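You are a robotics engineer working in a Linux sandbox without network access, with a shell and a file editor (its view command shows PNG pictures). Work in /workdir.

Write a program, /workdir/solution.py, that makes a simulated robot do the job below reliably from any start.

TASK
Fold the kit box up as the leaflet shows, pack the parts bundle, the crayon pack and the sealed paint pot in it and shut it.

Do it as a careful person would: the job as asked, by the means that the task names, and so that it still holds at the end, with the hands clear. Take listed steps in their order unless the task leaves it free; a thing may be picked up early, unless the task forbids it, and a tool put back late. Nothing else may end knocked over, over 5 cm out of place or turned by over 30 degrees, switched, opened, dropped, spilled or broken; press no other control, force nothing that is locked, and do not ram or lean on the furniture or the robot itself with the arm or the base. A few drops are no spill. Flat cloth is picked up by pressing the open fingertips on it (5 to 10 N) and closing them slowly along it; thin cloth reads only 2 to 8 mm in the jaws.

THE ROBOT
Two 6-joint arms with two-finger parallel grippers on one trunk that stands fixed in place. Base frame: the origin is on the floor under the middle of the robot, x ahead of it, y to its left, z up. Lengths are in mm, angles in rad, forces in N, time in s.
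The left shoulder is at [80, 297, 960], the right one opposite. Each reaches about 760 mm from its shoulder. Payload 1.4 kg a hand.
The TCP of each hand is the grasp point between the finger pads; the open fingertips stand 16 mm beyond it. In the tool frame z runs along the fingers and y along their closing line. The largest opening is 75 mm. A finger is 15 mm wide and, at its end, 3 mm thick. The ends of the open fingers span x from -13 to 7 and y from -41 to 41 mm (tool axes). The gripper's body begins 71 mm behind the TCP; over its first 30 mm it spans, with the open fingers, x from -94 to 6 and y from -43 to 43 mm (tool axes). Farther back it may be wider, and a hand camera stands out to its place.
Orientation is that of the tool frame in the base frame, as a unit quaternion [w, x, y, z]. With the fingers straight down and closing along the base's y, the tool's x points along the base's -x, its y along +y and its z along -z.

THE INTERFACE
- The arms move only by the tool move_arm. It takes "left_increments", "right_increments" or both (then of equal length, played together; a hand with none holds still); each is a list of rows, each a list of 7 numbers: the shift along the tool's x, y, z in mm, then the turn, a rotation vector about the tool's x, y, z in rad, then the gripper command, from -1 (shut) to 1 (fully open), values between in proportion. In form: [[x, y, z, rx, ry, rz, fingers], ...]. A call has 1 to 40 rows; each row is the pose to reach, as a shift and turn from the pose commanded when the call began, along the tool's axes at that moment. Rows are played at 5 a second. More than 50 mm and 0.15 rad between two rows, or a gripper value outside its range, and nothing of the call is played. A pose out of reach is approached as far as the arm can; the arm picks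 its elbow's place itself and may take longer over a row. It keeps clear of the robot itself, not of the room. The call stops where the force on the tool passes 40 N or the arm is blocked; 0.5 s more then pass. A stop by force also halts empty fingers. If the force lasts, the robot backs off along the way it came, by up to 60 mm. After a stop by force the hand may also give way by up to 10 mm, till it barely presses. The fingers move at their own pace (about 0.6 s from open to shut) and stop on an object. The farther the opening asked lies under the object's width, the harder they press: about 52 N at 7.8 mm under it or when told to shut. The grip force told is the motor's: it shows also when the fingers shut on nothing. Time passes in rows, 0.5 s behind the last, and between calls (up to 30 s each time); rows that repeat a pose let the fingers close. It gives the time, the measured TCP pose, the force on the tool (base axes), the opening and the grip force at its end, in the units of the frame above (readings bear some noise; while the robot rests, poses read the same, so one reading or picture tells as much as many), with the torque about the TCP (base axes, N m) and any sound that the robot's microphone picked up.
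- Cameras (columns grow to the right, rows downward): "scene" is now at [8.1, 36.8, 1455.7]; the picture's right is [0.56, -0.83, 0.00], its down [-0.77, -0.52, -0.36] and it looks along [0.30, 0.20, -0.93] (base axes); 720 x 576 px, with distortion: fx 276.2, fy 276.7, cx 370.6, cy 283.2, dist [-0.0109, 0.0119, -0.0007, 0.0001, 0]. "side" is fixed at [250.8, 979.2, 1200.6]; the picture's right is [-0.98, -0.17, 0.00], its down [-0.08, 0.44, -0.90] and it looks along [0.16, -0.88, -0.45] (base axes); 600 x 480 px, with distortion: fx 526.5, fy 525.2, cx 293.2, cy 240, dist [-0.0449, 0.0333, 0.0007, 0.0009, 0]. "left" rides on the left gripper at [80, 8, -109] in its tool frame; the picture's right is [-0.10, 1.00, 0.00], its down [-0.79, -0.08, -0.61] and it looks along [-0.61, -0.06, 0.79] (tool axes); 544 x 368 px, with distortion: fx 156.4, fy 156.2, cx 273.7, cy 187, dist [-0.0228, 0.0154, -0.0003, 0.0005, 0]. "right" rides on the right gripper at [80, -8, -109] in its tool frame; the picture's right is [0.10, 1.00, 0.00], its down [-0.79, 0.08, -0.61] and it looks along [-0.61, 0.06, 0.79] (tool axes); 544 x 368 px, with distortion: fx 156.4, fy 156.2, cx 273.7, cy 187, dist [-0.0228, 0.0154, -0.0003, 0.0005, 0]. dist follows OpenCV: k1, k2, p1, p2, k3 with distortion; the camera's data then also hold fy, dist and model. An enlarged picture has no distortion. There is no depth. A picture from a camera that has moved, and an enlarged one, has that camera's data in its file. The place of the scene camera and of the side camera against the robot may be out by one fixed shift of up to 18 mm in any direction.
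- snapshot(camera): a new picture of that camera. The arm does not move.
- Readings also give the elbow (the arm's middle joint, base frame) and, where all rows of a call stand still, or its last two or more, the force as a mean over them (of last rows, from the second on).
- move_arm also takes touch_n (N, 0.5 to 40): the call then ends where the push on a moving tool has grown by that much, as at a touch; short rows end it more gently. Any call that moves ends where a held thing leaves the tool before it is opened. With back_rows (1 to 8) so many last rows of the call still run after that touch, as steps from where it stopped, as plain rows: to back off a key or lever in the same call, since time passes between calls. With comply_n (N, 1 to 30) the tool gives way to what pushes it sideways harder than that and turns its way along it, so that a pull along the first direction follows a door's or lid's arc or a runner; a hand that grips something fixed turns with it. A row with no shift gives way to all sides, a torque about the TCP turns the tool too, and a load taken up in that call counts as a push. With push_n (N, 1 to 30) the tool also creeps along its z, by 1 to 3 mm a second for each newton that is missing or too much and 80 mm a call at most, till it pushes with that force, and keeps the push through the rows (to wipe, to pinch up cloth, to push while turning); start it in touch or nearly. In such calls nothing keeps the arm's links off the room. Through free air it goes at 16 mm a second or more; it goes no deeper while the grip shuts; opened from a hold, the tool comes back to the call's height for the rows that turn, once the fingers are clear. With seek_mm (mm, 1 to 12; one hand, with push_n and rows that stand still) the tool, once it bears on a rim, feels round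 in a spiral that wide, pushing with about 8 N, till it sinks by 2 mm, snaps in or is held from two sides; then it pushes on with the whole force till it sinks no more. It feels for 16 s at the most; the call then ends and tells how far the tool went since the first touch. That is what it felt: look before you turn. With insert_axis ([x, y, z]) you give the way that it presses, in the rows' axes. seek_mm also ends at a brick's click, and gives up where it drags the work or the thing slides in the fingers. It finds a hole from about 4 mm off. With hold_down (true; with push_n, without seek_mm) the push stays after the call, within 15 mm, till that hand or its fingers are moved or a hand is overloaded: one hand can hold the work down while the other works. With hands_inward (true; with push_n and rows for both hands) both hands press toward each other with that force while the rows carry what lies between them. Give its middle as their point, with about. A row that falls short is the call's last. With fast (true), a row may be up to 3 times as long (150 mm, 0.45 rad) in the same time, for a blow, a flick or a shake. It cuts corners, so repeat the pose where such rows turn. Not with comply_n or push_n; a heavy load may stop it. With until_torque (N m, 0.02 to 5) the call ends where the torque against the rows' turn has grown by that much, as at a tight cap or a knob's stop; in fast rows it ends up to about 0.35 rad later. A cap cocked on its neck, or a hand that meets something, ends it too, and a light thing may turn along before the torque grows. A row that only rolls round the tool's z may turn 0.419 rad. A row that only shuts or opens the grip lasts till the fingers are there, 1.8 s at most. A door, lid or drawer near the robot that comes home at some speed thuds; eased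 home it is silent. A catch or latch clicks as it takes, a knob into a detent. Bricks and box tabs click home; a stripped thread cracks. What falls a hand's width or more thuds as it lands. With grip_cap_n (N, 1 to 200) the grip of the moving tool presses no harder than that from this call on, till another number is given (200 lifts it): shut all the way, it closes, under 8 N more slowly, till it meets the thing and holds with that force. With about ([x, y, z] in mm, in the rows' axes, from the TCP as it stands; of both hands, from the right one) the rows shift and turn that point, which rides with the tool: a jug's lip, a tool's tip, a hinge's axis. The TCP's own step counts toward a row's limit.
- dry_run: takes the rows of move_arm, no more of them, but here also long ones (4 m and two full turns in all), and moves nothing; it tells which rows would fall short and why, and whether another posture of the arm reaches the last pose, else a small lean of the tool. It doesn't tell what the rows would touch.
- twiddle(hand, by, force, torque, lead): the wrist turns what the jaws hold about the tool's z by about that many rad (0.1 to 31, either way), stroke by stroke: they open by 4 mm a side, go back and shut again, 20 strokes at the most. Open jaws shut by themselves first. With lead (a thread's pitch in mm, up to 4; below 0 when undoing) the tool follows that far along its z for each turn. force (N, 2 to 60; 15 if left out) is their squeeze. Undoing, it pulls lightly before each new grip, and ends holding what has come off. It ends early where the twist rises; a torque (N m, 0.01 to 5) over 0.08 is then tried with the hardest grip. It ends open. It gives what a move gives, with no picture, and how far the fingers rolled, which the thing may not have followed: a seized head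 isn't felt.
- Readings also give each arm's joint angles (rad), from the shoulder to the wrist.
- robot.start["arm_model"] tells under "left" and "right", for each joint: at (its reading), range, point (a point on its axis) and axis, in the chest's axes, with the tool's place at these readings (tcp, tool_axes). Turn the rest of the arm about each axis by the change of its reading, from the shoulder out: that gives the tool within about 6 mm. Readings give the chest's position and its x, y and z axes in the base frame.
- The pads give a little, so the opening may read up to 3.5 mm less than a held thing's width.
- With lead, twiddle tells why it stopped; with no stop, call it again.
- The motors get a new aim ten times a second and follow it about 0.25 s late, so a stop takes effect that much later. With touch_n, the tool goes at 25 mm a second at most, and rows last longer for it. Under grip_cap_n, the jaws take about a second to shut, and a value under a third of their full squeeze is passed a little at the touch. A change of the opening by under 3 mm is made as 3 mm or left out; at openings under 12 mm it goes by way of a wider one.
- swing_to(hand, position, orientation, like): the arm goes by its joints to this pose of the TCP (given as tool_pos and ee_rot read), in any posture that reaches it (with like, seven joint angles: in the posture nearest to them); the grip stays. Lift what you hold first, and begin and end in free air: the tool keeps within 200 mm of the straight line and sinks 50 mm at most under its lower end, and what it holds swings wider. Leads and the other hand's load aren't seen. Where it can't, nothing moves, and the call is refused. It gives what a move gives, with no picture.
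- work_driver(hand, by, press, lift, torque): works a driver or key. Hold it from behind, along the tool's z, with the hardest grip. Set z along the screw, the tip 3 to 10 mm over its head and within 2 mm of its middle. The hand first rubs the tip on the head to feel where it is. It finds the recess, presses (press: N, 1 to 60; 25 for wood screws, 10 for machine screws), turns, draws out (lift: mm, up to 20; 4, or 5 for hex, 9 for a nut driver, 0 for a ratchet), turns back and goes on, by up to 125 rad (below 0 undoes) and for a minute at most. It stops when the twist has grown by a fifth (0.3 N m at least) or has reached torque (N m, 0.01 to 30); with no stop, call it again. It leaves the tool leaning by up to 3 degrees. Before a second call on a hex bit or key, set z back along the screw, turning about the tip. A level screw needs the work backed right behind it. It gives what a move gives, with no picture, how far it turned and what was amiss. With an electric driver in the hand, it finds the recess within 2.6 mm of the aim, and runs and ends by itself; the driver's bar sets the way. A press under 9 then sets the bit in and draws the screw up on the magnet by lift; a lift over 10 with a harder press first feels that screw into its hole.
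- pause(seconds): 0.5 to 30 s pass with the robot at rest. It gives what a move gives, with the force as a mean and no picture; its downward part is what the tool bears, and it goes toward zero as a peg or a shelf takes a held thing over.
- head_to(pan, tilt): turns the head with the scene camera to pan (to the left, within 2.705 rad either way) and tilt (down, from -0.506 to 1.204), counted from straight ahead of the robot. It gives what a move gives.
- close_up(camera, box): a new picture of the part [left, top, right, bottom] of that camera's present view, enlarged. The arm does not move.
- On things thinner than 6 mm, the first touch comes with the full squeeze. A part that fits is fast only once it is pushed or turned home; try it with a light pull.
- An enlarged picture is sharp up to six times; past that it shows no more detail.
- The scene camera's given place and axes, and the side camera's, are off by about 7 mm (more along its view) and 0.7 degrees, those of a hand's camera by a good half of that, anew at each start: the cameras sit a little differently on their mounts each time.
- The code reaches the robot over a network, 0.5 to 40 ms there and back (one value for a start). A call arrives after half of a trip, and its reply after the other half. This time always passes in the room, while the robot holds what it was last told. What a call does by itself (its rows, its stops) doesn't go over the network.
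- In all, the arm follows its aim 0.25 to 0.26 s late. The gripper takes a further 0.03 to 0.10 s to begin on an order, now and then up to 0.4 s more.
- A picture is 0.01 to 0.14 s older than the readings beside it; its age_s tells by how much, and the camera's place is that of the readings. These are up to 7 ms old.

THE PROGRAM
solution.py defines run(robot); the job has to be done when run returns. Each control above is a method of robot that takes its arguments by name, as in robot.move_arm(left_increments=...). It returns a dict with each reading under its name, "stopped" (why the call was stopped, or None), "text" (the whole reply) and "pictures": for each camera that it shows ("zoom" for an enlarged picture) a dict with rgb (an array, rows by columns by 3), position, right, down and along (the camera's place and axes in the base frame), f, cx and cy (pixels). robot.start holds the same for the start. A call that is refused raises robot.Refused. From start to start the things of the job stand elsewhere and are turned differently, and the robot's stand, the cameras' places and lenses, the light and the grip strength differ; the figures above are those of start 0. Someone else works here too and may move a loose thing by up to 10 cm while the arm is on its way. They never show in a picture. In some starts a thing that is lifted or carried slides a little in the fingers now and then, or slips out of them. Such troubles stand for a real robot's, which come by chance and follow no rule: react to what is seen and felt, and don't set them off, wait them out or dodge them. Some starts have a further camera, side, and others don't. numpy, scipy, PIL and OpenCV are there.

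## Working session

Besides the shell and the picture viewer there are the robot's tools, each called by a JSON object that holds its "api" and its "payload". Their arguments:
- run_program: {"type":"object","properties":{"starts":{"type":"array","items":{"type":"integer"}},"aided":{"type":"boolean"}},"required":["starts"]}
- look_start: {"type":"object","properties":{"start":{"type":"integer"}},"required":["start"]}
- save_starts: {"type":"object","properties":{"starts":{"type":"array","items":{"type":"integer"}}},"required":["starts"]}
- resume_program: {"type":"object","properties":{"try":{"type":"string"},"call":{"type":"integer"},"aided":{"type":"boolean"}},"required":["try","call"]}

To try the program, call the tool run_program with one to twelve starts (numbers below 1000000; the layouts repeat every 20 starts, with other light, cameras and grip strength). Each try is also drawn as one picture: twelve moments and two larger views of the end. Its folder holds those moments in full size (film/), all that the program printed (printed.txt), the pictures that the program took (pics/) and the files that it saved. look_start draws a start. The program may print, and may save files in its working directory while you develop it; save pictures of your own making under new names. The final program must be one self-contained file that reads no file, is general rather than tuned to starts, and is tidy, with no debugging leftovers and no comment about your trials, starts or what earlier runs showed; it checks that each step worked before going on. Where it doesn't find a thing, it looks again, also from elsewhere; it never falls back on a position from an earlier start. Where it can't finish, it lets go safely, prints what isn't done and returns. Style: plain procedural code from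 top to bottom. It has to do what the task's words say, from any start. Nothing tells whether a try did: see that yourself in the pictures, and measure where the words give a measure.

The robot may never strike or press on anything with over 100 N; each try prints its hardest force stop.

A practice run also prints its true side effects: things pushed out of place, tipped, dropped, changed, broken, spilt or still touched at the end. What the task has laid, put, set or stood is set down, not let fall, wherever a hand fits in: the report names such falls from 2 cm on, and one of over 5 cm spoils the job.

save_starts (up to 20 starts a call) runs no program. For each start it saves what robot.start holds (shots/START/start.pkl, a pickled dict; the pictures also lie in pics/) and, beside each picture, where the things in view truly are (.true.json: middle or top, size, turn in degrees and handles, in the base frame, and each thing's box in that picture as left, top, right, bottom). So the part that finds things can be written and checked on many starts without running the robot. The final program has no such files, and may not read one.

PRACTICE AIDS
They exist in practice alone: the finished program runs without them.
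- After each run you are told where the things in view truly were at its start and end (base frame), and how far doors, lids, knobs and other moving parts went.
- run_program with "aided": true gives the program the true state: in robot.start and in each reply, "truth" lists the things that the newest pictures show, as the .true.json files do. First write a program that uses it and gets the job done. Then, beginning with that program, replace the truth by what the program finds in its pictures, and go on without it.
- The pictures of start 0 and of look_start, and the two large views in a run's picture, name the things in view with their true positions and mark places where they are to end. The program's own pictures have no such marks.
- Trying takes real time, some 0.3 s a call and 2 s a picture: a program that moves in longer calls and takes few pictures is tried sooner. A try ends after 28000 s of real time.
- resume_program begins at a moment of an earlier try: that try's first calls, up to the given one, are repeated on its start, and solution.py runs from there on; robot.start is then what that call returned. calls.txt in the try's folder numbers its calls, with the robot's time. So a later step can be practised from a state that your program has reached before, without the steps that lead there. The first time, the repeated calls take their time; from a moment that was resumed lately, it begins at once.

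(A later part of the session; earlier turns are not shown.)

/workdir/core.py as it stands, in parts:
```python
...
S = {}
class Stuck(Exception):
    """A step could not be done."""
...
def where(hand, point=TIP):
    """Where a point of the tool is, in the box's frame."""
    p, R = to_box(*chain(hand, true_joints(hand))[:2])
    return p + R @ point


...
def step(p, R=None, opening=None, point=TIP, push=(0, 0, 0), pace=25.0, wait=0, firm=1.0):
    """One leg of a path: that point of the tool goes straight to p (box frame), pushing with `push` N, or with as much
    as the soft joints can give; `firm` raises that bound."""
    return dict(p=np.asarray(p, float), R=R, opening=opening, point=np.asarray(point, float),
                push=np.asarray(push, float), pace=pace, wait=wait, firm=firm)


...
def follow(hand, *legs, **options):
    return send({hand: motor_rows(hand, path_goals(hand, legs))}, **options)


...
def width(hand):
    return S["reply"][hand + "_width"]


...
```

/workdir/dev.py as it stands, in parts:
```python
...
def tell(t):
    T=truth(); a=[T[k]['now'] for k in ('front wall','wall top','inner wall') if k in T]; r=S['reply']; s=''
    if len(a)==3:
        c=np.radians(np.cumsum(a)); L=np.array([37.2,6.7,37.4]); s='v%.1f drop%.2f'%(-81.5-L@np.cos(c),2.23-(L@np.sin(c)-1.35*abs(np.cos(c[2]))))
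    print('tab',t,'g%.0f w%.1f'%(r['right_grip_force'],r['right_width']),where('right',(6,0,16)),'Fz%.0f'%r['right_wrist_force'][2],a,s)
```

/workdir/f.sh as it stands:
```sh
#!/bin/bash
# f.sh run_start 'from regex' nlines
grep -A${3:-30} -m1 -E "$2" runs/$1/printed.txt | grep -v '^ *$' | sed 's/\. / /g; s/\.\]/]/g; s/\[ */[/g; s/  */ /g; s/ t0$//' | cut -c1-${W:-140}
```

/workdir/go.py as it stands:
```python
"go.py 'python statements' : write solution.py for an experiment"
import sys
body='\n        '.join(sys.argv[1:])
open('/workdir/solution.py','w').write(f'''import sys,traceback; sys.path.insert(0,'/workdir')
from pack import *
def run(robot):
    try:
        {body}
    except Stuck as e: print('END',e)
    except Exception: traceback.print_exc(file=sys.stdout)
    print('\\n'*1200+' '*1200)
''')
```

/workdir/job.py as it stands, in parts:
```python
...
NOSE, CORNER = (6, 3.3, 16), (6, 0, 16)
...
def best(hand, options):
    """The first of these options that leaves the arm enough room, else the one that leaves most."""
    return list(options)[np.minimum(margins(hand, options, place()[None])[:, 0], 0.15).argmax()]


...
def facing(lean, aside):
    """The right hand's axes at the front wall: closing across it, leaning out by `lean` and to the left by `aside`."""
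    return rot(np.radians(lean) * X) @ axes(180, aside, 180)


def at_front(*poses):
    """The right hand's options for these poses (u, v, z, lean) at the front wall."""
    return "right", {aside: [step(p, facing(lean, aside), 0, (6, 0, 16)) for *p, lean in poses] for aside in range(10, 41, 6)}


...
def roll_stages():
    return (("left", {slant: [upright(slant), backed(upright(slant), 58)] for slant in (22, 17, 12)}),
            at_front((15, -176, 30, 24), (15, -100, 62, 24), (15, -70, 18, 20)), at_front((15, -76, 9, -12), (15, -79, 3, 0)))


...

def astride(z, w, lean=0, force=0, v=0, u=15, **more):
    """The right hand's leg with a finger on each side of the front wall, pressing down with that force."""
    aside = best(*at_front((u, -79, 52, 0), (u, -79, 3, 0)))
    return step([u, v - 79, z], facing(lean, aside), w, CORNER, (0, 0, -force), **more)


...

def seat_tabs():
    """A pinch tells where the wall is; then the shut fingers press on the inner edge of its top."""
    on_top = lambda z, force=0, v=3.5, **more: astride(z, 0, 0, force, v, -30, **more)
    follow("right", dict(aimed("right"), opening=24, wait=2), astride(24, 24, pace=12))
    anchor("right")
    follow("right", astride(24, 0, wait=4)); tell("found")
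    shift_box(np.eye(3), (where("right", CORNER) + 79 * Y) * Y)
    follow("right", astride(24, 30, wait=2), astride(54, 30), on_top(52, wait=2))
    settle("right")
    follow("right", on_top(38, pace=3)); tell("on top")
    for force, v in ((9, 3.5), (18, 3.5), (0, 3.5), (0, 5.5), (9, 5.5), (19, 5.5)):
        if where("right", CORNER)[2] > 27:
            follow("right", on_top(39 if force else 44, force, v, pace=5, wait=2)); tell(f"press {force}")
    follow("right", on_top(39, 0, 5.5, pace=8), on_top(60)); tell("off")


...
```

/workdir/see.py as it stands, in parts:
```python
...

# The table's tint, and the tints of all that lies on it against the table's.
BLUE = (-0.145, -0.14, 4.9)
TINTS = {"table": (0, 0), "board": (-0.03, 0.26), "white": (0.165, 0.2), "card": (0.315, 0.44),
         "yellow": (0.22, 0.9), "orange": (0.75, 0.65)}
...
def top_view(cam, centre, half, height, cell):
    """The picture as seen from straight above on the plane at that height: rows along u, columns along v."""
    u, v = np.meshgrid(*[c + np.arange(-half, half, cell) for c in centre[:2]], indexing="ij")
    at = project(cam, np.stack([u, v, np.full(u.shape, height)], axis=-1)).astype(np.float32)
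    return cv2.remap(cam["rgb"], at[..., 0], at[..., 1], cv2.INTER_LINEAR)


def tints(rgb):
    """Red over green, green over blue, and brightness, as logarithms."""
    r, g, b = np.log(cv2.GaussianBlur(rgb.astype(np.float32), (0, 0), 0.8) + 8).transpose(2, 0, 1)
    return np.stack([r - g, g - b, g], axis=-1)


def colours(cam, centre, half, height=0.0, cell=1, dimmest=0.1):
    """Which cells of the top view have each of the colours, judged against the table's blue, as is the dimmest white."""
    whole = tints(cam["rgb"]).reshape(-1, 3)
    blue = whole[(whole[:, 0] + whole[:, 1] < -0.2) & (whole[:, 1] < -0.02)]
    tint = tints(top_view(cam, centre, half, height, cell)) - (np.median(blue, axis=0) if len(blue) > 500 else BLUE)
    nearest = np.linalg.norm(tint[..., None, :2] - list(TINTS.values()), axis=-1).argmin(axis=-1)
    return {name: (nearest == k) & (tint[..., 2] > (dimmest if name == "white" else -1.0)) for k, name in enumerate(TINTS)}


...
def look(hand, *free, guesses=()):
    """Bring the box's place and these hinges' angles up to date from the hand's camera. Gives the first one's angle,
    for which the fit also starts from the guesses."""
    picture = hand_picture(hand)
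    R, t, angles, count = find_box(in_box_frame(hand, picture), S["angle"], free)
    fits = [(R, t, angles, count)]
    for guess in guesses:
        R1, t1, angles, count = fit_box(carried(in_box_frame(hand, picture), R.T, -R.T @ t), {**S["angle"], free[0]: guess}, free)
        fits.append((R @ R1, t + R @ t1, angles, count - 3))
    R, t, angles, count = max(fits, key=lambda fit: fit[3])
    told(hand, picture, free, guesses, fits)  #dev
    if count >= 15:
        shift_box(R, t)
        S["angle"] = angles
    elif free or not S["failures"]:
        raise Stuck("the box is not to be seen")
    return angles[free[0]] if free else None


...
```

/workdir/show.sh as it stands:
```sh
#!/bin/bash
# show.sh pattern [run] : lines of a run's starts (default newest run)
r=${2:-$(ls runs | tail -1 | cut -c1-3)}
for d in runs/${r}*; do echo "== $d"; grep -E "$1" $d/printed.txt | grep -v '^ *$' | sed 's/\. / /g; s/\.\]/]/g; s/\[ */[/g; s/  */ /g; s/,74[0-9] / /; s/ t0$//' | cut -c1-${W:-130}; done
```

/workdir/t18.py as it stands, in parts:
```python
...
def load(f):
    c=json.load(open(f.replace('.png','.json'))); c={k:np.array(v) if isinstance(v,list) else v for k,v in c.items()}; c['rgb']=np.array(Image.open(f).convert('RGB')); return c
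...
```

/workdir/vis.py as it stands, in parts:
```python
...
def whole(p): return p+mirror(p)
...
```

```bash
cd /workdir; W=150 ./show.sh 'FAIL|Not done|Error|END|KEEP|SOUND|again|  ! [^s]' 159 | cut -c1-150 | head -150
```

```text
== runs/159_start110
KEEP cal call 36 t 67.4 box 404,273 20
KEEP sides call 100 t 193.8 LS=84 RS=84 LFE=-8 RFE=-17 LBE=-9 RBE=-20 box 397,183 52
FAIL fold_ear ('left', 'front') the box is not to be seen
KEEP fail call 104 t 198.9 LS=84 RS=84 LFE=-8 RFE=-17 LBE=-9 RBE=-20 box 397,183 52
 again [-0.7 3.2 -0.8] 81 -0.11657214784310678
KEEP ears call 147 t 278.8 LS=76 RS=78 LFE=82 RFE=86 LBE=-9 RBE=-20 box 388,211 41
KEEP raised call 163 t 304.1 LS=76 RS=92 LFE=87 RFE=89 FW=81 WT=6 IW=5 LBE=-9 RBE=-16 box 392,210 39
KEEP rolled call 181 t 341.8 LS=91 RS=91 LFE=94 RFE=94 FW=91 WT=98 IW=12 LBE=-9 RBE=-16 box 394,213 42
 ! [15 -79 33] [1 1.4 0.5 0.8 2.1 0.1] [389.7 215.8 740.2]
FAIL fold_front () the right hand can't reach its work
KEEP fail call 196 t 365.2 LS=87 RS=89 LFE=92 RFE=92 FW=91 WT=69 IW=103 LBE=-9 RBE=-16 box 391,216 40
 again [1.7 2.3 0 ] 56 -0.259310308906612
KEEP raised call 220 t 406.6 LS=84 RS=91 LFE=82 RFE=88 FW=51 WT=53 IW=55 LBE=-9 RBE=-14 box 400,211 39
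FAIL fold_front () the wall's top does not fold over the ears
KEEP fail call 241 t 437.9 LS=91 RS=91 LFE=88 RFE=92 FW=58 WT=63 IW=61 LBE=-9 RBE=-14 box 401,209 39
 again [0.2 1.9 -0.5] 71 -0.005205111791163378
KEEP raised call 270 t 488.2 LS=84 RS=91 LFE=82 RFE=88 FW=51 WT=53 IW=55 LBE=-9 RBE=-14 box 410,205 38
FAIL fold_front () the wall's top does not fold over the ears
KEEP fail call 291 t 519.6 LS=92 RS=91 LFE=88 RFE=93 FW=58 WT=63 IW=62 LBE=-8 RBE=-14 box 410,202 38
 again [-0.9 1.1 -0.6] 85 -0.15655206959950002
KEEP raised call 320 t 570.4 LS=84 RS=92 LFE=82 RFE=88 FW=51 WT=53 IW=55 LBE=-8 RBE=-15 box 419,196 37
FAIL fold_front () the wall's top does not fold over the ears
KEEP fail call 341 t 601.3 LS=91 RS=91 LFE=88 RFE=90 FW=56 WT=63 IW=62 LBE=-8 RBE=-15 box 420,194 37
Not done: folding the box, packing the goods, shutting the box (the wall's top does not fold over the ears).
== runs/159_start111
KEEP cal call 35 t 63.8 box 336,211 39
KEEP sides call 97 t 186.3 LS=84 RS=84 LFE=-6 RFE=-18 LBE=-6 RBE=-19 box 392,215 47
KEEP ears call 123 t 239.1 LS=77 RS=79 LFE=82 RFE=84 LBE=-6 RBE=-19 box 394,215 47
FAIL fold_front () the box is not to be seen
KEEP fail call 127 t 243.8 LS=77 RS=79 LFE=82 RFE=84 LBE=-6 RBE=-19 box 394,215 47
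 again [4.5 4.7 -1.1] 86 1.6156122243258089
KEEP raised call 158 t 295.0 LS=82 RS=92 LFE=86 RFE=89 FW=75 WT=5 IW=4 LBE=-6 RBE=-13 LID=7 box 389,221 45
KEEP rolled call 176 t 332.6 LS=91 RS=92 LFE=96 RFE=97 FW=91 WT=98 IW=10 LBE=-6 RBE=-13 box 389,222 47
 SOUND ['heard: click, click']
KEEP front call 205 t 384.1 LS=88 RS=88 LFE=89 RFE=89 FW=89 WT=85 IW=94 LBE=-6 RBE=-14 box 384,222 45
KEEP backears call 240 t 455.7 LS=90 RS=88 LFE=90 RFE=89 FW=89 WT=85 IW=94 LBE=94 RBE=96 box 416,186 50
FAIL raise_back () stopped in row 19 (left hand): the force on the tool passed its limit at 40 N (the reading
KEEP fail call 247 t 470.2 LS=90 RS=89 LFE=90 RFE=89 FW=89 WT=85 IW=94 LBE=93 RBE=95 BW=83 LID=8 box 355,245 53
 again [11.8 -0.4 2.5] 28 3.308340711040337
FAIL raise_back () stopped in row 19 (left hand): the force on the tool passed its limit at 40 N (the reading
KEEP fail call 262 t 498.9 LS=90 RS=89 LFE=90 RFE=89 FW=89 WT=85 IW=94 LBE=93 RBE=95 BW=85 LID=6 box 354,244 54
 again [3.4 6.2 2.3] 16 1.0311191847382233
FAIL raise_back () stopped in row 19 (left hand): the force on the tool passed its limit at 40 N (the reading
KEEP fail call 277 t 527.8 LS=90 RS=90 LFE=90 RFE=89 FW=89 WT=85 IW=94 LBE=93 RBE=95 BW=83 LID=7 box 355,245 53
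 again [4.9 2.3 2.2] 19 -0.1913402254576182
KEEP up call 303 t 580.2 LS=89 RS=90 LFE=89 RFE=90 FW=89 WT=85 IW=94 LBE=93 RBE=95 BW=38 box 442,151 43
KEEP creased call 317 t 617.0 LS=89 RS=90 LFE=89 RFE=90 FW=89 WT=85 IW=94 LBE=94 RBE=95 BW=91 LID=28 box 447,146 42
FAIL fold_wing ('right',) the box is not to be seen
KEEP fail call 322 t 622.7 LS=89 RS=90 LFE=89 RFE=90 FW=89 WT=85 IW=94 LBE=94 RBE=95 BW=91 LID=28 box 446,146 42
 again [-0.9 5.3 -1.1] 113 -0.2032891618846022
KEEP wings call 368 t 730.8 LS=89 RS=90 LFE=90 RFE=90 FW=89 WT=84 IW=97 LBE=94 RBE=95 BW=46 LID=24 LW=93 RW=91 FL=-6 box 442,176 51
KEEP flap call 385 t 757.5 LS=89 RS=90 LFE=90 RFE=90 FW=89 WT=84 IW=97 LBE=94 RBE=95 BW=26 LID=27 LW=93 RW=91 FL=61 box 442,176 51
KEEP folding call 385 t 757.5 LS=89 RS=90 LFE=90 RFE=90 FW=89 WT=84 IW=97 LBE=94 RBE=95 BW=26 LID=27 LW=93 RW=91 FL=61 box 442,176 51
FAIL pack () the box is not to be seen
KEEP fail call 390 t 763.0 LS=89 RS=90 LFE=89 RFE=90 FW=89 WT=83 IW=95 LBE=94 RBE=95 BW=26 LID=27 LW=93 RW=91 FL=61 box 442,176 51
 again [-1.5 3.8 -0.3] 130 -0.40472443431189403
KEEP good418 call 418 t 811.7 LS=89 RS=90 LFE=89 RFE=90 FW=89 WT=83 IW=96 LBE=94 RBE=95 BW=24 LID=27 LW=93 RW=91 FL=61 box 398,128 19
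KEEP good443 call 443 t 854.4 LS=89 RS=90 LFE=89 RFE=90 FW=89 WT=83 IW=96 LBE=94 RBE=95 BW=24 LID=26 LW=93 RW=91 FL=61 box 398,129 19
KEEP good459 call 459 t 884.6 LS=89 RS=90 LFE=89 RFE=90 FW=89 WT=83 IW=96 LBE=94 RBE=95 BW=24 LID=26 LW=93 RW=91 FL=61 box 398,129 19
KEEP good483 call 483 t 926.8 LS=89 RS=90 LFE=89 RFE=90 FW=89 WT=83 IW=96 LBE=94 RBE=95 BW=24 LID=26 LW=93 RW=91 FL=61 box 398,129 19
KEEP good499 call 499 t 959.4 LS=89 RS=90 LFE=89 RFE=90 FW=89 WT=83 IW=96 LBE=94 RBE=95 BW=24 LID=26 LW=93 RW=91 FL=61 box 398,129 19
KEEP packing call 524 t 1003.4 LS=89 RS=90 LFE=89 RFE=90 FW=89 WT=83 IW=96 LBE=94 RBE=95 BW=24 LID=26 LW=93 RW=91 FL=61 box 398,130 19
KEEP ajar call 536 t 1036.5 LS=89 RS=90 LFE=89 RFE=90 FW=89 WT=83 IW=96 LBE=94 RBE=95 BW=90 LID=66 LW=93 RW=91 FL=62 box 400,127 18
KEEP shutting call 563 t 1078.8 LS=90 RS=90 LFE=89 RFE=90 FW=89 WT=83 IW=96 LBE=89 RBE=89 BW=86 LID=96 LW=92 RW=91 FL=83 box 399,130 20
== runs/159_start112
KEEP cal call 35 t 61.5 box 363,231 13
FAIL fold_side right the right side did not come off the table
KEEP fail call 47 t 88.5 RS=4 box 364,231 13
 again [-1.1 -1.2 0.9] 205 0.055910089078995105
KEEP sides call 135 t 250.7 LS=85 RS=84 LFE=-10 RFE=-19 LBE=-10 RBE=-21 box 402,161 52
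FAIL fold_ear ('left', 'front') the box is not to be seen
KEEP fail call 139 t 255.8 LS=85 RS=84 LFE=-10 RFE=-19 LBE=-10 RBE=-21 box 402,161 52
 again [3.1 -0.1 0.5] 125 -0.7490097599604087
FAIL fold_ear ('left', 'front') the left front ear does not stay in
KEEP fail call 169 t 310.8 LS=77 RS=88 LFE=91 RFE=-19 LBE=-10 RBE=-21 box 384,186 40
 again [6.3 -0.2 0.2] 95 -1.0639313130917232
KEEP ears call 201 t 381.5 LS=74 RS=79 LFE=91 RFE=83 LBE=-10 RBE=-21 box 384,184 40
FAIL fold_front () the box is not to be seen
KEEP fail call 205 t 386.5 LS=74 RS=79 LFE=91 RFE=83 LBE=-10 RBE=-21 box 384,184 40
 again [1.1 3 -0.1] 146 -0.41045095225696354
KEEP raised call 229 t 427.0 LS=74 RS=92 LFE=91 RFE=89 FW=79 WT=6 IW=6 LBE=-10 RBE=-16 box 388,184 38
KEEP rolled call 246 t 464.3 LS=92 RS=91 LFE=94 RFE=93 FW=91 WT=99 IW=14 LBE=-10 RBE=-16 box 387,182 40
 SOUND ['heard: click, click']
KEEP front call 274 t 514.5 LS=89 RS=89 LFE=89 RFE=89 FW=89 WT=88 IW=91 LBE=-10 RBE=-16 box 389,188 38
FAIL fold_ear ('left', 'back') the box is not to be seen
KEEP fail call 278 t 522.2 LS=89 RS=89 LFE=89 RFE=89 FW=89 WT=88 IW=91 LBE=-10 RBE=-16 box 389,188 38
 again [8 1.2 -0.3] 129 0.04308915782928926
KEEP backears call 310 t 593.1 LS=89 RS=89 LFE=89 RFE=89 FW=89 WT=88 IW=91 LBE=96 RBE=95 box 388,188 38
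KEEP up call 326 t 628.1 LS=89 RS=90 LFE=89 RFE=89 FW=89 WT=88 IW=91 LBE=96 RBE=94 BW=40 box 404,219 25
KEEP creased call 340 t 665.2 LS=89 RS=90 LFE=89 RFE=90 FW=89 WT=88 IW=91 LBE=96 RBE=95 BW=48 LID=28 box 408,213 24
FAIL fold_wing ('right',) the box is not to be seen
KEEP fail call 345 t 671.3 LS=89 RS=90 LFE=89 RFE=89 FW=89 WT=88 IW=91 LBE=96 RBE=95 BW=48 LID=28 box 408,213 24
 again [-3.6 0.5 1.3] 132 -0.17524785907613372
KEEP wings call 389 t 777.5 LS=89 RS=90 LFE=90 RFE=90 FW=89 WT=87 IW=93 LBE=96 RBE=95 BW=48 LID=27 LW=93 RW=94 FL=-5 box 454,156 53
KEEP flap call 406 t 805.1 LS=89 RS=90 LFE=90 RFE=90 FW=89 WT=87 IW=94 LBE=96 RBE=95 BW=22 LID=26 LW=93 RW=94 FL=62 box 455,156 53
KEEP folding call 406 t 805.1 LS=89 RS=90 LFE=90 RFE=90 FW=89 WT=87 IW=94 LBE=96 RBE=95 BW=22 LID=26 LW=93 RW=94 FL=62 box 455,156 53
FAIL pack () the box is not to be seen
KEEP fail call 410 t 811.5 LS=89 RS=90 LFE=90 RFE=90 FW=89 WT=87 IW=94 LBE=96 RBE=95 BW=22 LID=26 LW=93 RW=94 FL=62 box 455,156 53
 again [-4.5 3.4 1.2] 174 -0.29738515996518333
KEEP good437 call 437 t 857.2 LS=89 RS=90 LFE=89 RFE=90 FW=89 WT=86 IW=93 LBE=96 RBE=95 BW=22 LID=26 LW=93 RW=94 FL=62 box 422,152 49
FAIL the parts bundle is not to be seen
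KEEP good450 call 450 t 885.8 LS=89 RS=90 LFE=89 RFE=90 FW=89 WT=86 IW=93 LBE=96 RBE=95 BW=22 LID=26 LW=93 RW=94 FL=62 box 422,152 49
FAIL the parts bundle is not to be seen
KEEP good463 call 463 t 914.1 LS=89 RS=90 LFE=89 RFE=90 FW=89 WT=86 IW=93 LBE=96 RBE=95 BW=22 LID=26 LW=93 RW=94 FL=62 box 422,152 49
FAIL the parts bundle is not to be seen
KEEP good476 call 476 t 942.3 LS=89 RS=90 LFE=89 RFE=90 FW=89 WT=86 IW=93 LBE=96 RBE=95 BW=22 LID=26 LW=93 RW=94 FL=62 box 422,152 49
FAIL the parts bundle is not to be seen
KEEP good489 call 489 t 970.8 LS=89 RS=90 LFE=89 RFE=90 FW=89 WT=86 IW=93 LBE=96 RBE=95 BW=22 LID=26 LW=93 RW=94 FL=62 box 422,152 49
FAIL the parts bundle is not to be seen
KEEP good502 call 502 t 999.0 LS=89 RS=90 LFE=89 RFE=90 FW=89 WT=86 IW=93 LBE=96 RBE=95 BW=22 LID=26 LW=93 RW=94 FL=62 box 422,152 49
FAIL the parts bundle is not to be seen
KEEP good515 call 515 t 1026.9 LS=89 RS=90 LFE=89 RFE=90 FW=89 WT=86 IW=93 LBE=96 RBE=95 BW=22 LID=26 LW=93 RW=94 FL=62 box 422,152 49
FAIL the parts bundle is not to be seen
KEEP good528 call 528 t 1055.3 LS=89 RS=90 LFE=89 RFE=90 FW=89 WT=86 IW=93 LBE=96 RBE=95 BW=22 LID=26 LW=93 RW=94 FL=62 box 422,152 49
FAIL the parts bundle is not to be seen
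KEEP good541 call 541 t 1083.5 LS=89 RS=90 LFE=89 RFE=90 FW=89 WT=86 IW=93 LBE=96 RBE=95 BW=22 LID=26 LW=93 RW=94 FL=62 box 422,152 49
FAIL the parts bundle is not to be seen
KEEP good554 call 554 t 1111.9 LS=89 RS=90 LFE=89 RFE=90 FW=89 WT=86 IW=93 LBE=96 RBE=95 BW=22 LID=26 LW=93 RW=94 FL=62 box 422,152 49
FAIL the parts bundle is not to be seen
KEEP good567 call 567 t 1140.1 LS=89 RS=90 LFE=89 RFE=90 FW=89 WT=86 IW=93 LBE=96 RBE=95 BW=22 LID=26 LW=93 RW=94 FL=62 box 422,152 49
FAIL the parts bundle is not to be seen
KEEP good580 call 580 t 1169.0 LS=89 RS=90 LFE=89 RFE=90 FW=89 WT=86 IW=93 LBE=96 RBE=95 BW=22 LID=26 LW=93 RW=94 FL=62 box 422,152 49
FAIL the parts bundle is not to be seen
FAIL pack () not all the goods are in the box
KEEP fail call 588 t 1187.9 LS=89 RS=90 LFE=89 RFE=90 FW=89 WT=86 IW=93 LBE=96 RBE=95 BW=22 LID=26 LW=93 RW=94 FL=62 box 422,152 49
Not done: packing the goods, shutting the box (not all the goods are in the box).
== runs/159_start113
KEEP cal call 35 t 65.8 box 333,202 69
KEEP sides call 97 t 187.7 LS=84 RS=86 LFE=-5 RFE=-16 LBE=-5 RBE=-17 box 413,222 40
KEEP ears call 142 t 266.1 LS=75 RS=80 LFE=88 RFE=82 LBE=-5 RBE=-16 box 406,225 37
KEEP raised call 165 t 302.4 LS=84 RS=92 LFE=88 RFE=89 FW=80 WT=6 IW=5 LBE=-5 RBE=-14 LID=8 box 406,225 34
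KEEP rolled call 184 t 340.8 LS=92 RS=92 LFE=97 RFE=97 FW=91 WT=99 IW=12 LBE=-5 RBE=-14 box 408,228 36
FAIL fold_front () stopped in row 7 (right hand): the arm was blocked; the commanded pose is now the measured
KEEP fail call 195 t 361.2 LS=87 RS=88 LFE=90 RFE=90 FW=90 WT=67 IW=113 LBE=-5 RBE=-14 box 416,236 34
 again [11 3 -1.6] 98 -1.943561223759914
KEEP raised call 227 t 416.1 LS=84 RS=92 LFE=87 RFE=88 FW=51 WT=51 IW=57 LBE=-5 RBE=-14 box 398,172 24
FAIL fold_front () the wall's top does not fold over the ears
KEEP fail call 248 t 447.4 LS=90 RS=90 LFE=88 RFE=87 FW=57 WT=65 IW=59 LBE=-5 RBE=-14 box 399,170 23
 again [-1.1 0.5 -0.5] 92 -0.832465409114839
KEEP raised call 277 t 498.6 LS=84 RS=92 LFE=87 RFE=88 FW=51 WT=52 IW=56 LBE=-5 RBE=-14 box 405,164 22
FAIL fold_front () the wall's top does not fold over the ears
KEEP fail call 298 t 529.8 LS=91 RS=90 LFE=88 RFE=87 FW=58 WT=67 IW=57 LBE=-5 RBE=-14 box 408,162 21
 again [-0.6 1.1 -0.4] 103 -0.8883525801787435
KEEP raised call 327 t 580.9 LS=84 RS=92 LFE=87 RFE=88 FW=51 WT=53 IW=55 LBE=-5 RBE=-13 box 411,155 20
FAIL fold_front () the wall's top does not fold over the ears
KEEP fail call 348 t 612.4 LS=90 RS=90 LFE=87 RFE=87 FW=56 WT=65 IW=59 LBE=-5 RBE=-13 box 412,153 20
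Not done: folding the box, packing the goods, shutting the box (the wall's top does not fold over the ears).
```

```bash
cd /workdir; for s in 110 111 112 113; do echo == $s; awk '/KEEP rolled/{f=1} f&&/^tab|SOUND|FAIL|^held|  !/{print} /KEEP (front|fail)/{if(f)exit}' runs/159_start$s/printed.txt | sed 's/\. / /g; s/\.\]/]/g; s/\[ */[/g; s/  */ /g' | cut -c1-110; done; grep -h "^held" runs/159*/printed.txt | sed 's/  */ /g' | cut -c1-150
```

```text
== 110
 ! stopped in row 20 (right hand): the held thing left the tool; the commanded []
 ! stopped in row 5 (right hand): the held thing left the tool; the commanded []
 ! stopped in row 3 (right hand): the held thing left the tool; the commanded []
tab round g4 w21.2 [21.4 -68.3 16.6] Fz7 [90.7, 98.4, 51.2] v-55.9 drop-0.75
tab w16 g22 w19.4 [21.8 -68.2 22.2] Fz5 [90.7, 97.4, 55.1] v-57.5 drop-0.03
tab w12 g28 w15.8 [24.8 -67.9 25.8] Fz6 [90.9, 80.8, 80.2] v-62.7 drop0.04
tab w8 g24 w11.2 [25.8 -68.1 30.3] Fz4 [90.8, 68.6, 104.7] v-70.9 drop0.02
tab w0 g38 w9.0 [25.7 -69.2 28.5] Fz2 [90.7, 68.7, 111.3] v-75.2 drop0.09
tab regrip g4 w14.8 [15.9 -77.8 32.7] Fz-0 [85.3, 70.3, 77.1] v-55.8 drop-7.04
tab out g54 w9.0 [15.5 -78.9 32.5] Fz-1 [88.8, 72.5, 99.2] v-69.8 drop-0.00
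tab in -5 g54 w9.0 [11.7 -73.8 27.7] Fz10 [90.7, 69.4, 102.4] v-69.9 drop0.01
tab in -14 g54 w9.4 [12.1 -74.5 29 ] Fz12 [90.8, 69.1, 103.0] v-70.1 drop0.01
 ! [15 -79 33] [1 1.4 0.5 0.8 2.1 0.1] [389.7 215.8 740.2]
FAIL fold_front () the right hand can't reach its work
== 111
 ! stopped in row 24 (right hand): the held thing left the tool; the commanded []
tab round g7 w19.8 [16.3 -67.9 15.2] Fz9 [88.9, 91.7, 65.9] v-60.6 drop-0.06
tab w16 g24 w18.7 [17.3 -66.1 19.8] Fz6 [90.8, 84.1, 74.7] v-61.3 drop-0.04
tab w12 g25 w14.3 [22.6 -67 22.3] Fz5 [90.8, 72.0, 96.1] v-67.4 drop0.01
tab w8 g24 w9.9 [23.1 -68.2 22.9] Fz4 [90.7, 68.9, 111.1] v-75.2 drop0.11
tab w0 g50 w9.5 [23.5 -69.4 23 ] Fz4 [90.7, 68.6, 111.4] v-75.2 drop0.08
tab regrip g4 w13.4 [18.4 -78.8 28.6] Fz-4 [87.8, 73.1, 89.1] v-63.8 drop-1.53
tab out g50 w9.9 [17.8 -79.3 29.2] Fz-0 [88.9, 71.7, 101.0] v-70.4 drop0.01
tab in -5 g44 w8.8 [9.1 -73 21.2] Fz11 [90.1, 69.0, 111.0] v-75.2 drop0.04
 SOUND ['heard: click, click']
tab in -14 g50 w9.9 [9.2 -74.3 20.7] Fz11 [90.7, 79.6, 101.0] v-75.3 drop1.32
tab found g51 w8.6 [15.7 -79.6 26.8] Fz2 [89.5, 79.1, 101.4] v-75.3 drop1.11
tab on top g35 w0.0 [-30.6 -75.1 40 ] Fz2 [89.3, 79.2, 99.5] v-74.1 drop1.12
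tab press 9 g34 w0.0 [-31.9 -75.1 37.5] Fz9 [89.3, 79.2, 99.5] v-74.1 drop1.12
tab press 18 g35 w0.0 [-35 -73.9 34.4] Fz14 [89.3, 81.0, 97.7] v-74.0 drop1.33
tab press 0 g35 w0.0 [-31.9 -74.2 42.8] Fz-3 [89.2, 81.6, 97.1] v-74.0 drop1.39
tab press 0 g34 w0.0 [-31.8 -73 44.3] Fz-2 [89.2, 81.6, 97.1] v-74.0 drop1.39
tab press 9 g35 w0.0 [-38.7 -71.7 36.8] Fz12 [89.3, 81.9, 96.9] v-74.1 drop1.43
tab press 19 g35 w0.0 [-39.1 -72.1 34.9] Fz18 [89.2, 84.1, 94.7] v-74.1 drop1.68
tab off g35 w0.0 [-31.5 -75.6 61.7] Fz-3 [89.2, 84.8, 94.0] v-74.1 drop1.76
== 112
tab round g13 w22.9 [11.7 -70.8 10.5] Fz6 [90.7, 98.0, 54.2] v-57.4 drop-0.04
tab w16 g29 w20.2 [14.5 -65.5 21 ] Fz5 [90.9, 87.0, 70.3] v-60.3 drop0.02
tab w12 g24 w15.7 [16.3 -67.1 21.8] Fz5 [90.9, 73.5, 93.0] v-66.3 drop0.03
tab w8 g16 w10.4 [15.7 -71 17.3] Fz2 [90.7, 72.9, 107.3] v-75.2 drop0.56
tab w0 g55 w9.5 [16.9 -69.8 21.8] Fz2 [90.7, 70.8, 109.4] v-75.3 drop0.32
tab regrip g5 w12.8 [16.3 -78 25.8] Fz-0 [88.0, 70.9, 92.6] v-64.7 drop-1.46
tab out g54 w9.2 [16.8 -78.2 26 ] Fz1 [89.3, 70.6, 105.0] v-72.3 drop0.10
tab in -5 g51 w8.5 [13.3 -75.4 22.6] Fz10 [90.7, 69.8, 110.3] v-75.3 drop0.21
tab in -14 g55 w10.1 [12.7 -75.5 21.7] Fz11 [90.7, 78.2, 102.4] v-75.3 drop1.16
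 SOUND ['heard: click, click']
tab in -23 g55 w11.9 [12.9 -76.7 21.6] Fz12 [90.7, 84.9, 95.9] v-75.3 drop1.94
tab found g55 w8.6 [14.5 -79.1 25.5] Fz1 [89.4, 83.5, 97.1] v-75.2 drop1.60
tab on top g43 w0.0 [-29.1 -75.6 39.5] Fz2 [89.2, 83.0, 95.8] v-74.1 drop1.55
tab press 9 g43 w0.0 [-30.7 -75.5 37.8] Fz8 [89.2, 83.0, 95.8] v-74.1 drop1.55
tab press 18 g43 w0.0 [-32.9 -75.6 34.5] Fz17 [89.2, 85.5, 93.4] v-74.1 drop1.84
tab press 0 g43 w0.0 [-30.7 -75.8 42.9] Fz-2 [89.2, 85.8, 93.1] v-74.1 drop1.87
tab press 0 g42 w0.0 [-30.9 -74.3 43.6] Fz-2 [89.2, 85.8, 93.1] v-74.1 drop1.87
tab press 9 g42 w0.0 [-35.9 -74.3 36.5] Fz12 [89.2, 85.8, 93.1] v-74.1 drop1.87
tab press 19 g42 w0.0 [-38 -74 33.3] Fz19 [89.2, 87.9, 91.0] v-74.1 drop2.12
tab off g42 w0.0 [-30 -76.5 62.1] Fz-3 [89.2, 88.2, 90.7] v-74.1 drop2.15
== 113
 ! stopped in row 24 (right hand): the held thing left the tool; the commanded []
tab round g4 w20.7 [21 -69.5 21.1] Fz8 [90.8, 98.9, 48.2] v-54.5 drop-1.44
tab w16 g21 w19.0 [22 -69.4 23.7] Fz5 [90.8, 98.2, 53.9] v-57.3 drop-0.01
tab w12 g29 w15.7 [26.1 -68.2 24.6] Fz5 [90.9, 82.8, 76.9] v-61.8 drop0.02
tab w8 g14 w9.8 [26.8 -68.9 27.8] Fz2 [90.6, 73.0, 107.2] v-75.2 drop0.56
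tab w0 g55 w9.2 [27.2 -70.5 27.9] Fz2 [90.7, 72.4, 107.9] v-75.3 drop0.50
tab regrip g4 w14.0 [16.5 -80.5 29.9] Fz-2 [87.3, 74.2, 85.1] v-62.0 drop-2.19
tab out g55 w9.2 [16.6 -79.7 30.6] Fz0 [89.0, 71.1, 102.2] v-70.8 drop-0.00
 ! stopped in row 7 (right hand): the arm was blocked; the commanded pose is n []
FAIL fold_front () stopped in row 7 (right hand): the arm was blocked; the commanded pose is now the measured
held [ 15. -55.3 31.5] r [ 19.8 -74.9 26.7] lean [-34. -19.] F [-3. -3. 11.] w33.1 RS=89 WT=88
held [ 17. -55.8 32. ] r [ 21.3 -75.6 27.8] lean [-41. -17.] F [ 2. -3. 10.] w33.0 RS=91 WT=93
held [ 13.1 -51. 27.9] r [ 18.4 -70.3 22.5] lean [-28. -21.] F [-3. -2. 10.] w33.1 RS=90 RFE=96 WT=94 IW=14
held [ 16.4 -52.5 32.5] r [ 21.3 -72. 27.5] lean [-35. -19.] F [-3. -3. 10.] w33.0 WT=96
```

```bash
cd /workdir; ./f.sh 159_start112 'KEEP flap' 30 | cut -c1-130; cat t17.py; ls runs/159_start112 | grep good | head -12
```

```text
KEEP flap call 406 t 805.1 LS=89 RS=90 LFE=90 RFE=90 FW=89 WT=87 IW=94 LBE=96 RBE=95 BW=22 LID=26 LW=93 RW=94 FL=62 box 455,156 53
KEEP folding call 406 t 805.1 LS=89 RS=90 LFE=90 RFE=90 FW=89 WT=87 IW=94 LBE=96 RBE=95 BW=22 LID=26 LW=93 RW=94 FL=62 box 455,156
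 place [460 155 52] -0.06 -> [420 150 48] [25 112 82 91]
 look410 l [-9] [-2 -13] -0.3 err [-0 -18] 
FAIL pack () the box is not to be seen
KEEP fail call 410 t 811.5 LS=89 RS=90 LFE=90 RFE=90 FW=89 WT=87 IW=94 LBE=96 RBE=95 BW=22 LID=26 LW=93 RW=94 FL=62 box 455,156 53
 again [-4.5 3.4 1.2] 174 -0.29738515996518333
 place [455 153 52] -0.01 -> [420 150 48] [25 112 82 91]
 look427 l [5] [1 -13] 0.1 err [-2 -14] 
pinch l [95.3 -1.3 21.4] lean [-0 30] F [-2 5 2] w2.0 WT=86 BW=22
carried l [95 -1 20.7] lean [-0 30] F [-1 1 2] w2.0 box 422,152,742 49
off l [93.7 23.8 59 ] lean [-0 30] F [3 -6 -1] w34.0 box 422,152,741 49
 scene box [-0.4 -1.1 1.4] 176 -0.10419520497151119
 good437 parts bundle [-80 -238 81] 0.75 true [-81 -232 15] 81
 good437 crayon pack [-1 -248 81] 0.91 true [-3 -245 15] 81
 good437 paint pot [78 -259 0] 0.87 true [76 -257 19] 81
KEEP good437 call 437 t 857.2 LS=89 RS=90 LFE=89 RFE=90 FW=89 WT=86 IW=93 LBE=96 RBE=95 BW=22 LID=26 LW=93 RW=94 FL=62 box 422,152
 plan parts bundle [-79.7 -237.9 81 ] [30 31] ('left', np.float64(81.0), 31)
 good441 parts bundle [-97 -313 78] 0.19 true [-81 -232 15] 81
FAIL the parts bundle is not to be seen
 place [420 150 48] 0.25 -> [420 150 48] [25 112 82 91]
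 scene box [-0.2 -1.1 1 ] 175 -0.1188741643126809
 good450 parts bundle [-80 -237 78] 0.75 true [-81 -232 15] 81
 good450 crayon pack [-1 -248 81] 0.90 true [-3 -245 15] 81
 good450 paint pot [78 -259 0] 0.87 true [76 -257 19] 81
KEEP good450 call 450 t 885.8 LS=89 RS=90 LFE=89 RFE=90 FW=89 WT=86 IW=93 LBE=96 RBE=95 BW=22 LID=26 LW=93 RW=94 FL=62 box 422,152
 plan parts bundle [-79.7 -236.9 78 ] [30 31] ('left', np.float64(78.0), 31)
 good454 parts bundle [-95 -314 81] 0.23 true [-81 -232 15] 81
FAIL the parts bundle is not to be seen
 place [420 150 48] 0.25 -> [420 150 48] [25 112 82 91]
 scene box [-0.4 -1 1.3] 175 -0.11879998096846459
from pack import *
import pack
for f in sorted(glob.glob(f'runs/{sys.argv[1]}*/good[0-9][0-9][0-9]???.pkl')):
    d=pickle.load(open(f,'rb')); cam,n=d['cam'],d['name']; scene=cam['position'][2]>500
    if len(sys.argv)>2 and f[-10:-7] not in sys.argv[2:] and scene: continue
    near=np.array([-50,-200,0.]) if scene else d['x']; w=310 if scene else 125
    x,m=locate(cam,n,near,w)
    c2=dict(cam,rgb=cam['rgb'].copy()); u,v=project(cam,[*x[:2],22]); r=cam['f']/np.linalg.norm(cam['position']-[*x[:2],22])*45
    cv2.circle(c2['rgb'],(int(u),int(v)),int(r),(60,100,80),-1); x2,m2=locate(c2,n,near,w)
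    print(f[-10:-4],'S' if scene else 'H',x.round(),'%.2f'%m,d['s'],' false %.2f'%m2,x2[:2].round())
good437cry.pkl
good437pan.pkl
good437pat.pkl
good441pat.pkl
good450cry.pkl
good450pan.pkl
good450pat.pkl
good454pat.pkl
good463cry.pkl
good463pan.pkl
good463pat.pkl
good467pat.pkl
```

```bash
cd /workdir; cat > t21.py <<'E'
from pack import *
d=pickle.load(open(glob.glob(f'runs/{sys.argv[1]}*/good{sys.argv[2]}*.pkl')[0],'rb')); cam=d['cam']
near=np.array([float(k) for k in sys.argv[3:5]]+[0])
print(cam['position'],cam['along'])
tv=top_view(cam,near,190,21,1); seen=colours(cam,near,190,21,dimmest=-0.5)
col={'table':(200,80,0),'board':(0,160,0),'white':(255,255,255),'card':(40,90,140),'yellow':(0,255,255),'orange':(0,120,255)}
im=np.zeros_like(tv)
for k,c in col.items(): im[seen[k]]=c
a=cv2.resize(cam['rgb'][...,::-1],None,fx=380/368,fy=380/368)
cv2.imwrite('pics/m.png',np.hstack([a[:380],tv[...,::-1],im]))
E
python3 t21.py 159_start112 441 -80 -238
```

```text
[ -56.1 -110.6  127.3] [-0.2 -0.9 -0.4]
```

View /workdir/pics/m.png

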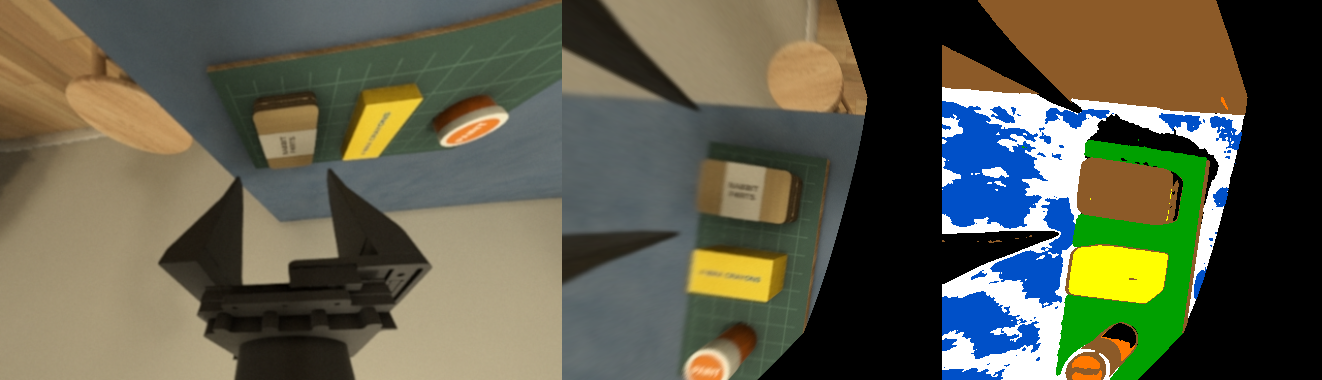

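```bash
cd /workdir; cat > t22.py <<'E'
from pack import *
np.set_printoptions(precision=2)
fs=[glob.glob('runs/159_start112*/good441*.pkl')[0]]
for d in sorted(glob.glob('runs/15[4-9]*')): fs+=sorted(glob.glob(d+'/look*.pkl'))[::9][:3]+sorted(glob.glob(d+'/good*pat.pkl'))[:2]
for f in fs:
    cam=pickle.load(open(f,'rb'))['cam']
    w=tints(cam['rgb']).reshape(-1,3); s=w[:,0]+w[:,1]
    old=w[(s<-0.2)&(w[:,1]<-0.02)]
    lit=w[w[:,2]>4.0]; s=lit[:,0]+lit[:,1]
    p=np.percentile(s,3); new=lit[s<p+0.13]
    print(f[5:],len(old),np.median(old,axis=0) if len(old) else '', '|',len(new),np.median(new,axis=0))
E
python3 t22.py | cut -c1-120
```

```text
159_start112/good441pat.pkl 0  | 41808 [-0.08 -0.01  4.65]
154_start106/look040.pkl 22345 [-0.16 -0.09  4.87] | 23367 [-0.16 -0.09  4.87]
154_start106/look153.pkl 24193 [-0.16 -0.09  4.88] | 25619 [-0.16 -0.09  4.88]
154_start106/look265.pkl 14939 [-0.16 -0.09  4.81] | 16093 [-0.16 -0.09  4.8 ]
154_start107/look039.pkl 17379 [-0.13 -0.11  5.  ] | 19506 [-0.12 -0.11  5.  ]
154_start108/look040.pkl 28955 [-0.13 -0.13  5.03] | 29702 [-0.13 -0.13  5.03]
154_start108/look162.pkl 29950 [-0.13 -0.14  4.87] | 30726 [-0.13 -0.14  4.87]
154_start109/look040.pkl 40373 [-0.13 -0.15  4.87] | 40742 [-0.13 -0.15  4.87]
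154_start109/look140.pkl 22820 [-0.13 -0.15  4.81] | 23432 [-0.13 -0.15  4.81]
154_start109/look242.pkl 33389 [-0.13 -0.15  4.77] | 34187 [-0.13 -0.15  4.76]
156_start108/look180.pkl 37311 [-0.12 -0.13  4.76] | 38500 [-0.12 -0.13  4.75]
157_start108/look198.pkl 29228 [-0.12 -0.13  4.53] | 30020 [-0.12 -0.13  4.54]
159_start110/look040.pkl 24565 [-0.13 -0.18  4.83] | 24582 [-0.13 -0.18  4.83]
159_start110/look124.pkl 40421 [-0.13 -0.18  4.97] | 40459 [-0.13 -0.18  4.97]
159_start110/look276.pkl 31409 [-0.13 -0.17  4.47] | 29358 [-0.13 -0.17  4.51]
159_start111/look039.pkl 11453 [-0.13 -0.11  4.86] | 14195 [-0.12 -0.11  4.86]
159_start111/look114.pkl 18650 [-0.13 -0.11  4.88] | 21841 [-0.13 -0.11  4.87]
159_start111/look231.pkl 22580 [-0.13 -0.11  4.95] | 24386 [-0.13 -0.11  4.94]
159_start111/good418pat.pkl 6690 [-0.12 -0.09  4.81] | 207855 [-0.09 -0.07  4.85]
159_start111/good443pat.pkl 6722 [-0.12 -0.09  4.81] | 208038 [-0.09 -0.07  4.85]
159_start112/look039.pkl 0  | 55453 [-0.09 -0.02  4.82]
159_start112/look139.pkl 0  | 34660 [-0.1  -0.03  4.81]
159_start112/look217.pkl 0  | 41778 [-0.09 -0.01  4.53]
159_start112/good437pat.pkl 207765 [-0.15 -0.16  4.94] | 207187 [-0.15 -0.16  4.94]
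159_start112/good441pat.pkl 0  | 41808 [-0.08 -0.01  4.65]
159_start113/look039.pkl 48384 [-0.17 -0.16  4.87] | 48198 [-0.17 -0.16  4.87]
159_start113/look119.pkl 37308 [-0.17 -0.16  4.82] | 37006 [-0.17 -0.16  4.82]
159_start113/look233.pkl 33319 [-0.16 -0.15  4.47] | 27812 [-0.16 -0.15  4.52]
```

```bash
cd /workdir; for f in core see job pack; do cp $f.py ${f}_v6.py; done; python3 - <<'E'
import re
s=open('see.py').read()
s=s.replace('''    whole = tints(cam["rgb"]).reshape(-1, 3)
    blue = whole[(whole[:, 0] + whole[:, 1] < -0.2) & (whole[:, 1] < -0.02)]
    tint = tints(top_view(cam, centre, half, height, cell)) - (np.median(blue, axis=0) if len(blue) > 500 else BLUE)
''','''    whole = tints(cam["rgb"]).reshape(-1, 3)
    lit = whole[whole[:, 2] >= np.percentile(whole[:, 2], 70) - 1]
    warmth = lit[:, 0] + lit[:, 1]
    tint = tints(top_view(cam, centre, half, height, cell)) - np.median(lit[warmth < np.percentile(warmth, 3) + 0.13], axis=0)
''')
s=s.replace('''# The table's tint, and the tints of all that lies on it against the table's.
BLUE = (-0.145, -0.14, 4.9)
''','''# The tints of all that lies on the table, against the table's blue.
''')
s=s.replace('''    elif free or not S["failures"]:
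        raise''','''    elif free or np.linalg.norm(t[:2]) > 25 and not S["failures"]:
        raise''')
open('see.py','w').write(s)
s=open('job.py').read()
a=s.index('def astride'); b=s.index('def seat_tabs')
s=s[:a]+'''def tab_stage():
    return at_front((0, -79, 52, 0), (15, -76, 9, -6), (0, -79, 3, 0), (0, -79, 22, -22))


def astride(z, w, lean=0, force=0, v=0, u=0, **more):
    """The right hand's leg with a finger on each side of the front wall, pressing down with that force."""
    return step([u, v - 79, z], facing(lean, best(*tab_stage())), w, CORNER, (0, 0, -force), **more)


def drive_tabs(close=-4, down=7):
    """The closing jaws take the inner wall round and drive its edge across the base. Rocking the shut hand shears the
    double wall: outward lifts the tabs over the base, inward takes them down into their slots."""
    for wide, force in ((33, 7), (27, 9), (27, 12), (30, 14)):
        follow("right", *[astride(16, w, w - 27, force, w / 2 - 2, 15, pace=6, wait=1) for w in range(wide, 18, -4)], grip_cap_n=200); tell("round")
        if where("right", CORNER)[2] < 22:
            break
    for w in (16, 12, 8, 0):
        follow("right", astride(15, w, close, down, w / 4, pace=6, wait=1)); tell(f"w{w}")
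    for out in (None, 4, 8, 0, 12):
        if out is not None and not S["clicks"]:
            if width("right") < 11.5:
                follow("right", astride(18, 13, -8, 6, wait=1), astride(18, 13, out, 6, pace=10)); tell("regrip")
            follow("right", astride(18, 0, out, 4, pace=10, wait=3)); tell("out")
        for lean in (-13, -22):
            if not S["clicks"]:
                follow("right", astride(22, 0, lean, 11, pace=8, wait=2)); tell(f"in {lean}")
    if not S["clicks"]:
        raise Stuck("the front wall's tabs did not click")


'''+s[b:]
s=s.replace("at_front((15, -70, 18, 20)), at_front((15, -76, 9, -12), (15, -79, 3, 0)))","XXX")
s=s.replace("(15, -70, 18, 20)), at_front((15, -76, 9, -12), (15, -79, 3, 0)))","(15, -70, 18, 20)), tab_stage())")
open('job.py','w').write(s)
E
grep -n "tab_stage" job.py; grep -n BLUE *.py | grep -v _v; python3 t17.py 159_start112 437 | head -8; python3 go.py "restore(robot,'159_start110/181'); S['once']=True; drive_tabs(); seat_tabs(); print(summary())"; cat mockall.sh
```

```text
295:            at_front((15, -176, 30, 24), (15, -100, 62, 24), (15, -70, 18, 20)), tab_stage())
330:def tab_stage():
336:    return step([u, v - 79, z], facing(lean, best(*tab_stage())), w, CORNER, (0, 0, -force), **more)
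437cry S [  -1. -248.   81.] 0.91 true [  -3. -245.   15.] 81  false 0.06 [ -78. -239.]
437pan S [  78. -259.    0.] 0.85 true [  76. -257.   19.] 81  false 0.11 [ -77. -262.]
437pat S [ -80. -238.   81.] 0.74 true [ -81. -232.   15.] 81  false 0.18 [-334. -250.]
441pat H [ -80. -250.   90.] 0.69 true [ -81. -232.   15.] 81  false 0.13 [-188. -246.]
454pat H [ -81. -249.   90.] 0.68 true [ -81. -232.   15.] 81  false 0.13 [-188. -243.]
467pat H [ -81. -249.   90.] 0.68 true [ -81. -232.   15.] 81  false 0.13 [-188. -244.]
480pat H [ -82. -249.   81.] 0.80 true [ -81. -232.   15.] 81  false 0.15 [-253. -197.]
493pat H [ -84. -250.   81.] 0.77 true [ -81. -232.   15.] 81  false 0.14 [-251. -194.]
#!/bin/bash
cd /workdir
OMP_NUM_THREADS=1 python3 mock.py 0 1 2 3 4 5 6 7 8 9 > /tmp/ma.txt 2>&1 &
OMP_NUM_THREADS=1 python3 mock.py 10 11 12 13 14 15 16 17 18 19 > /tmp/mb.txt 2>&1 &
wait; cat /tmp/ma.txt /tmp/mb.txt | sed 's/\. / /g; s/\.\]/]/g; s/\[ */[/g; s/  */ /g' | cut -c1-170
```

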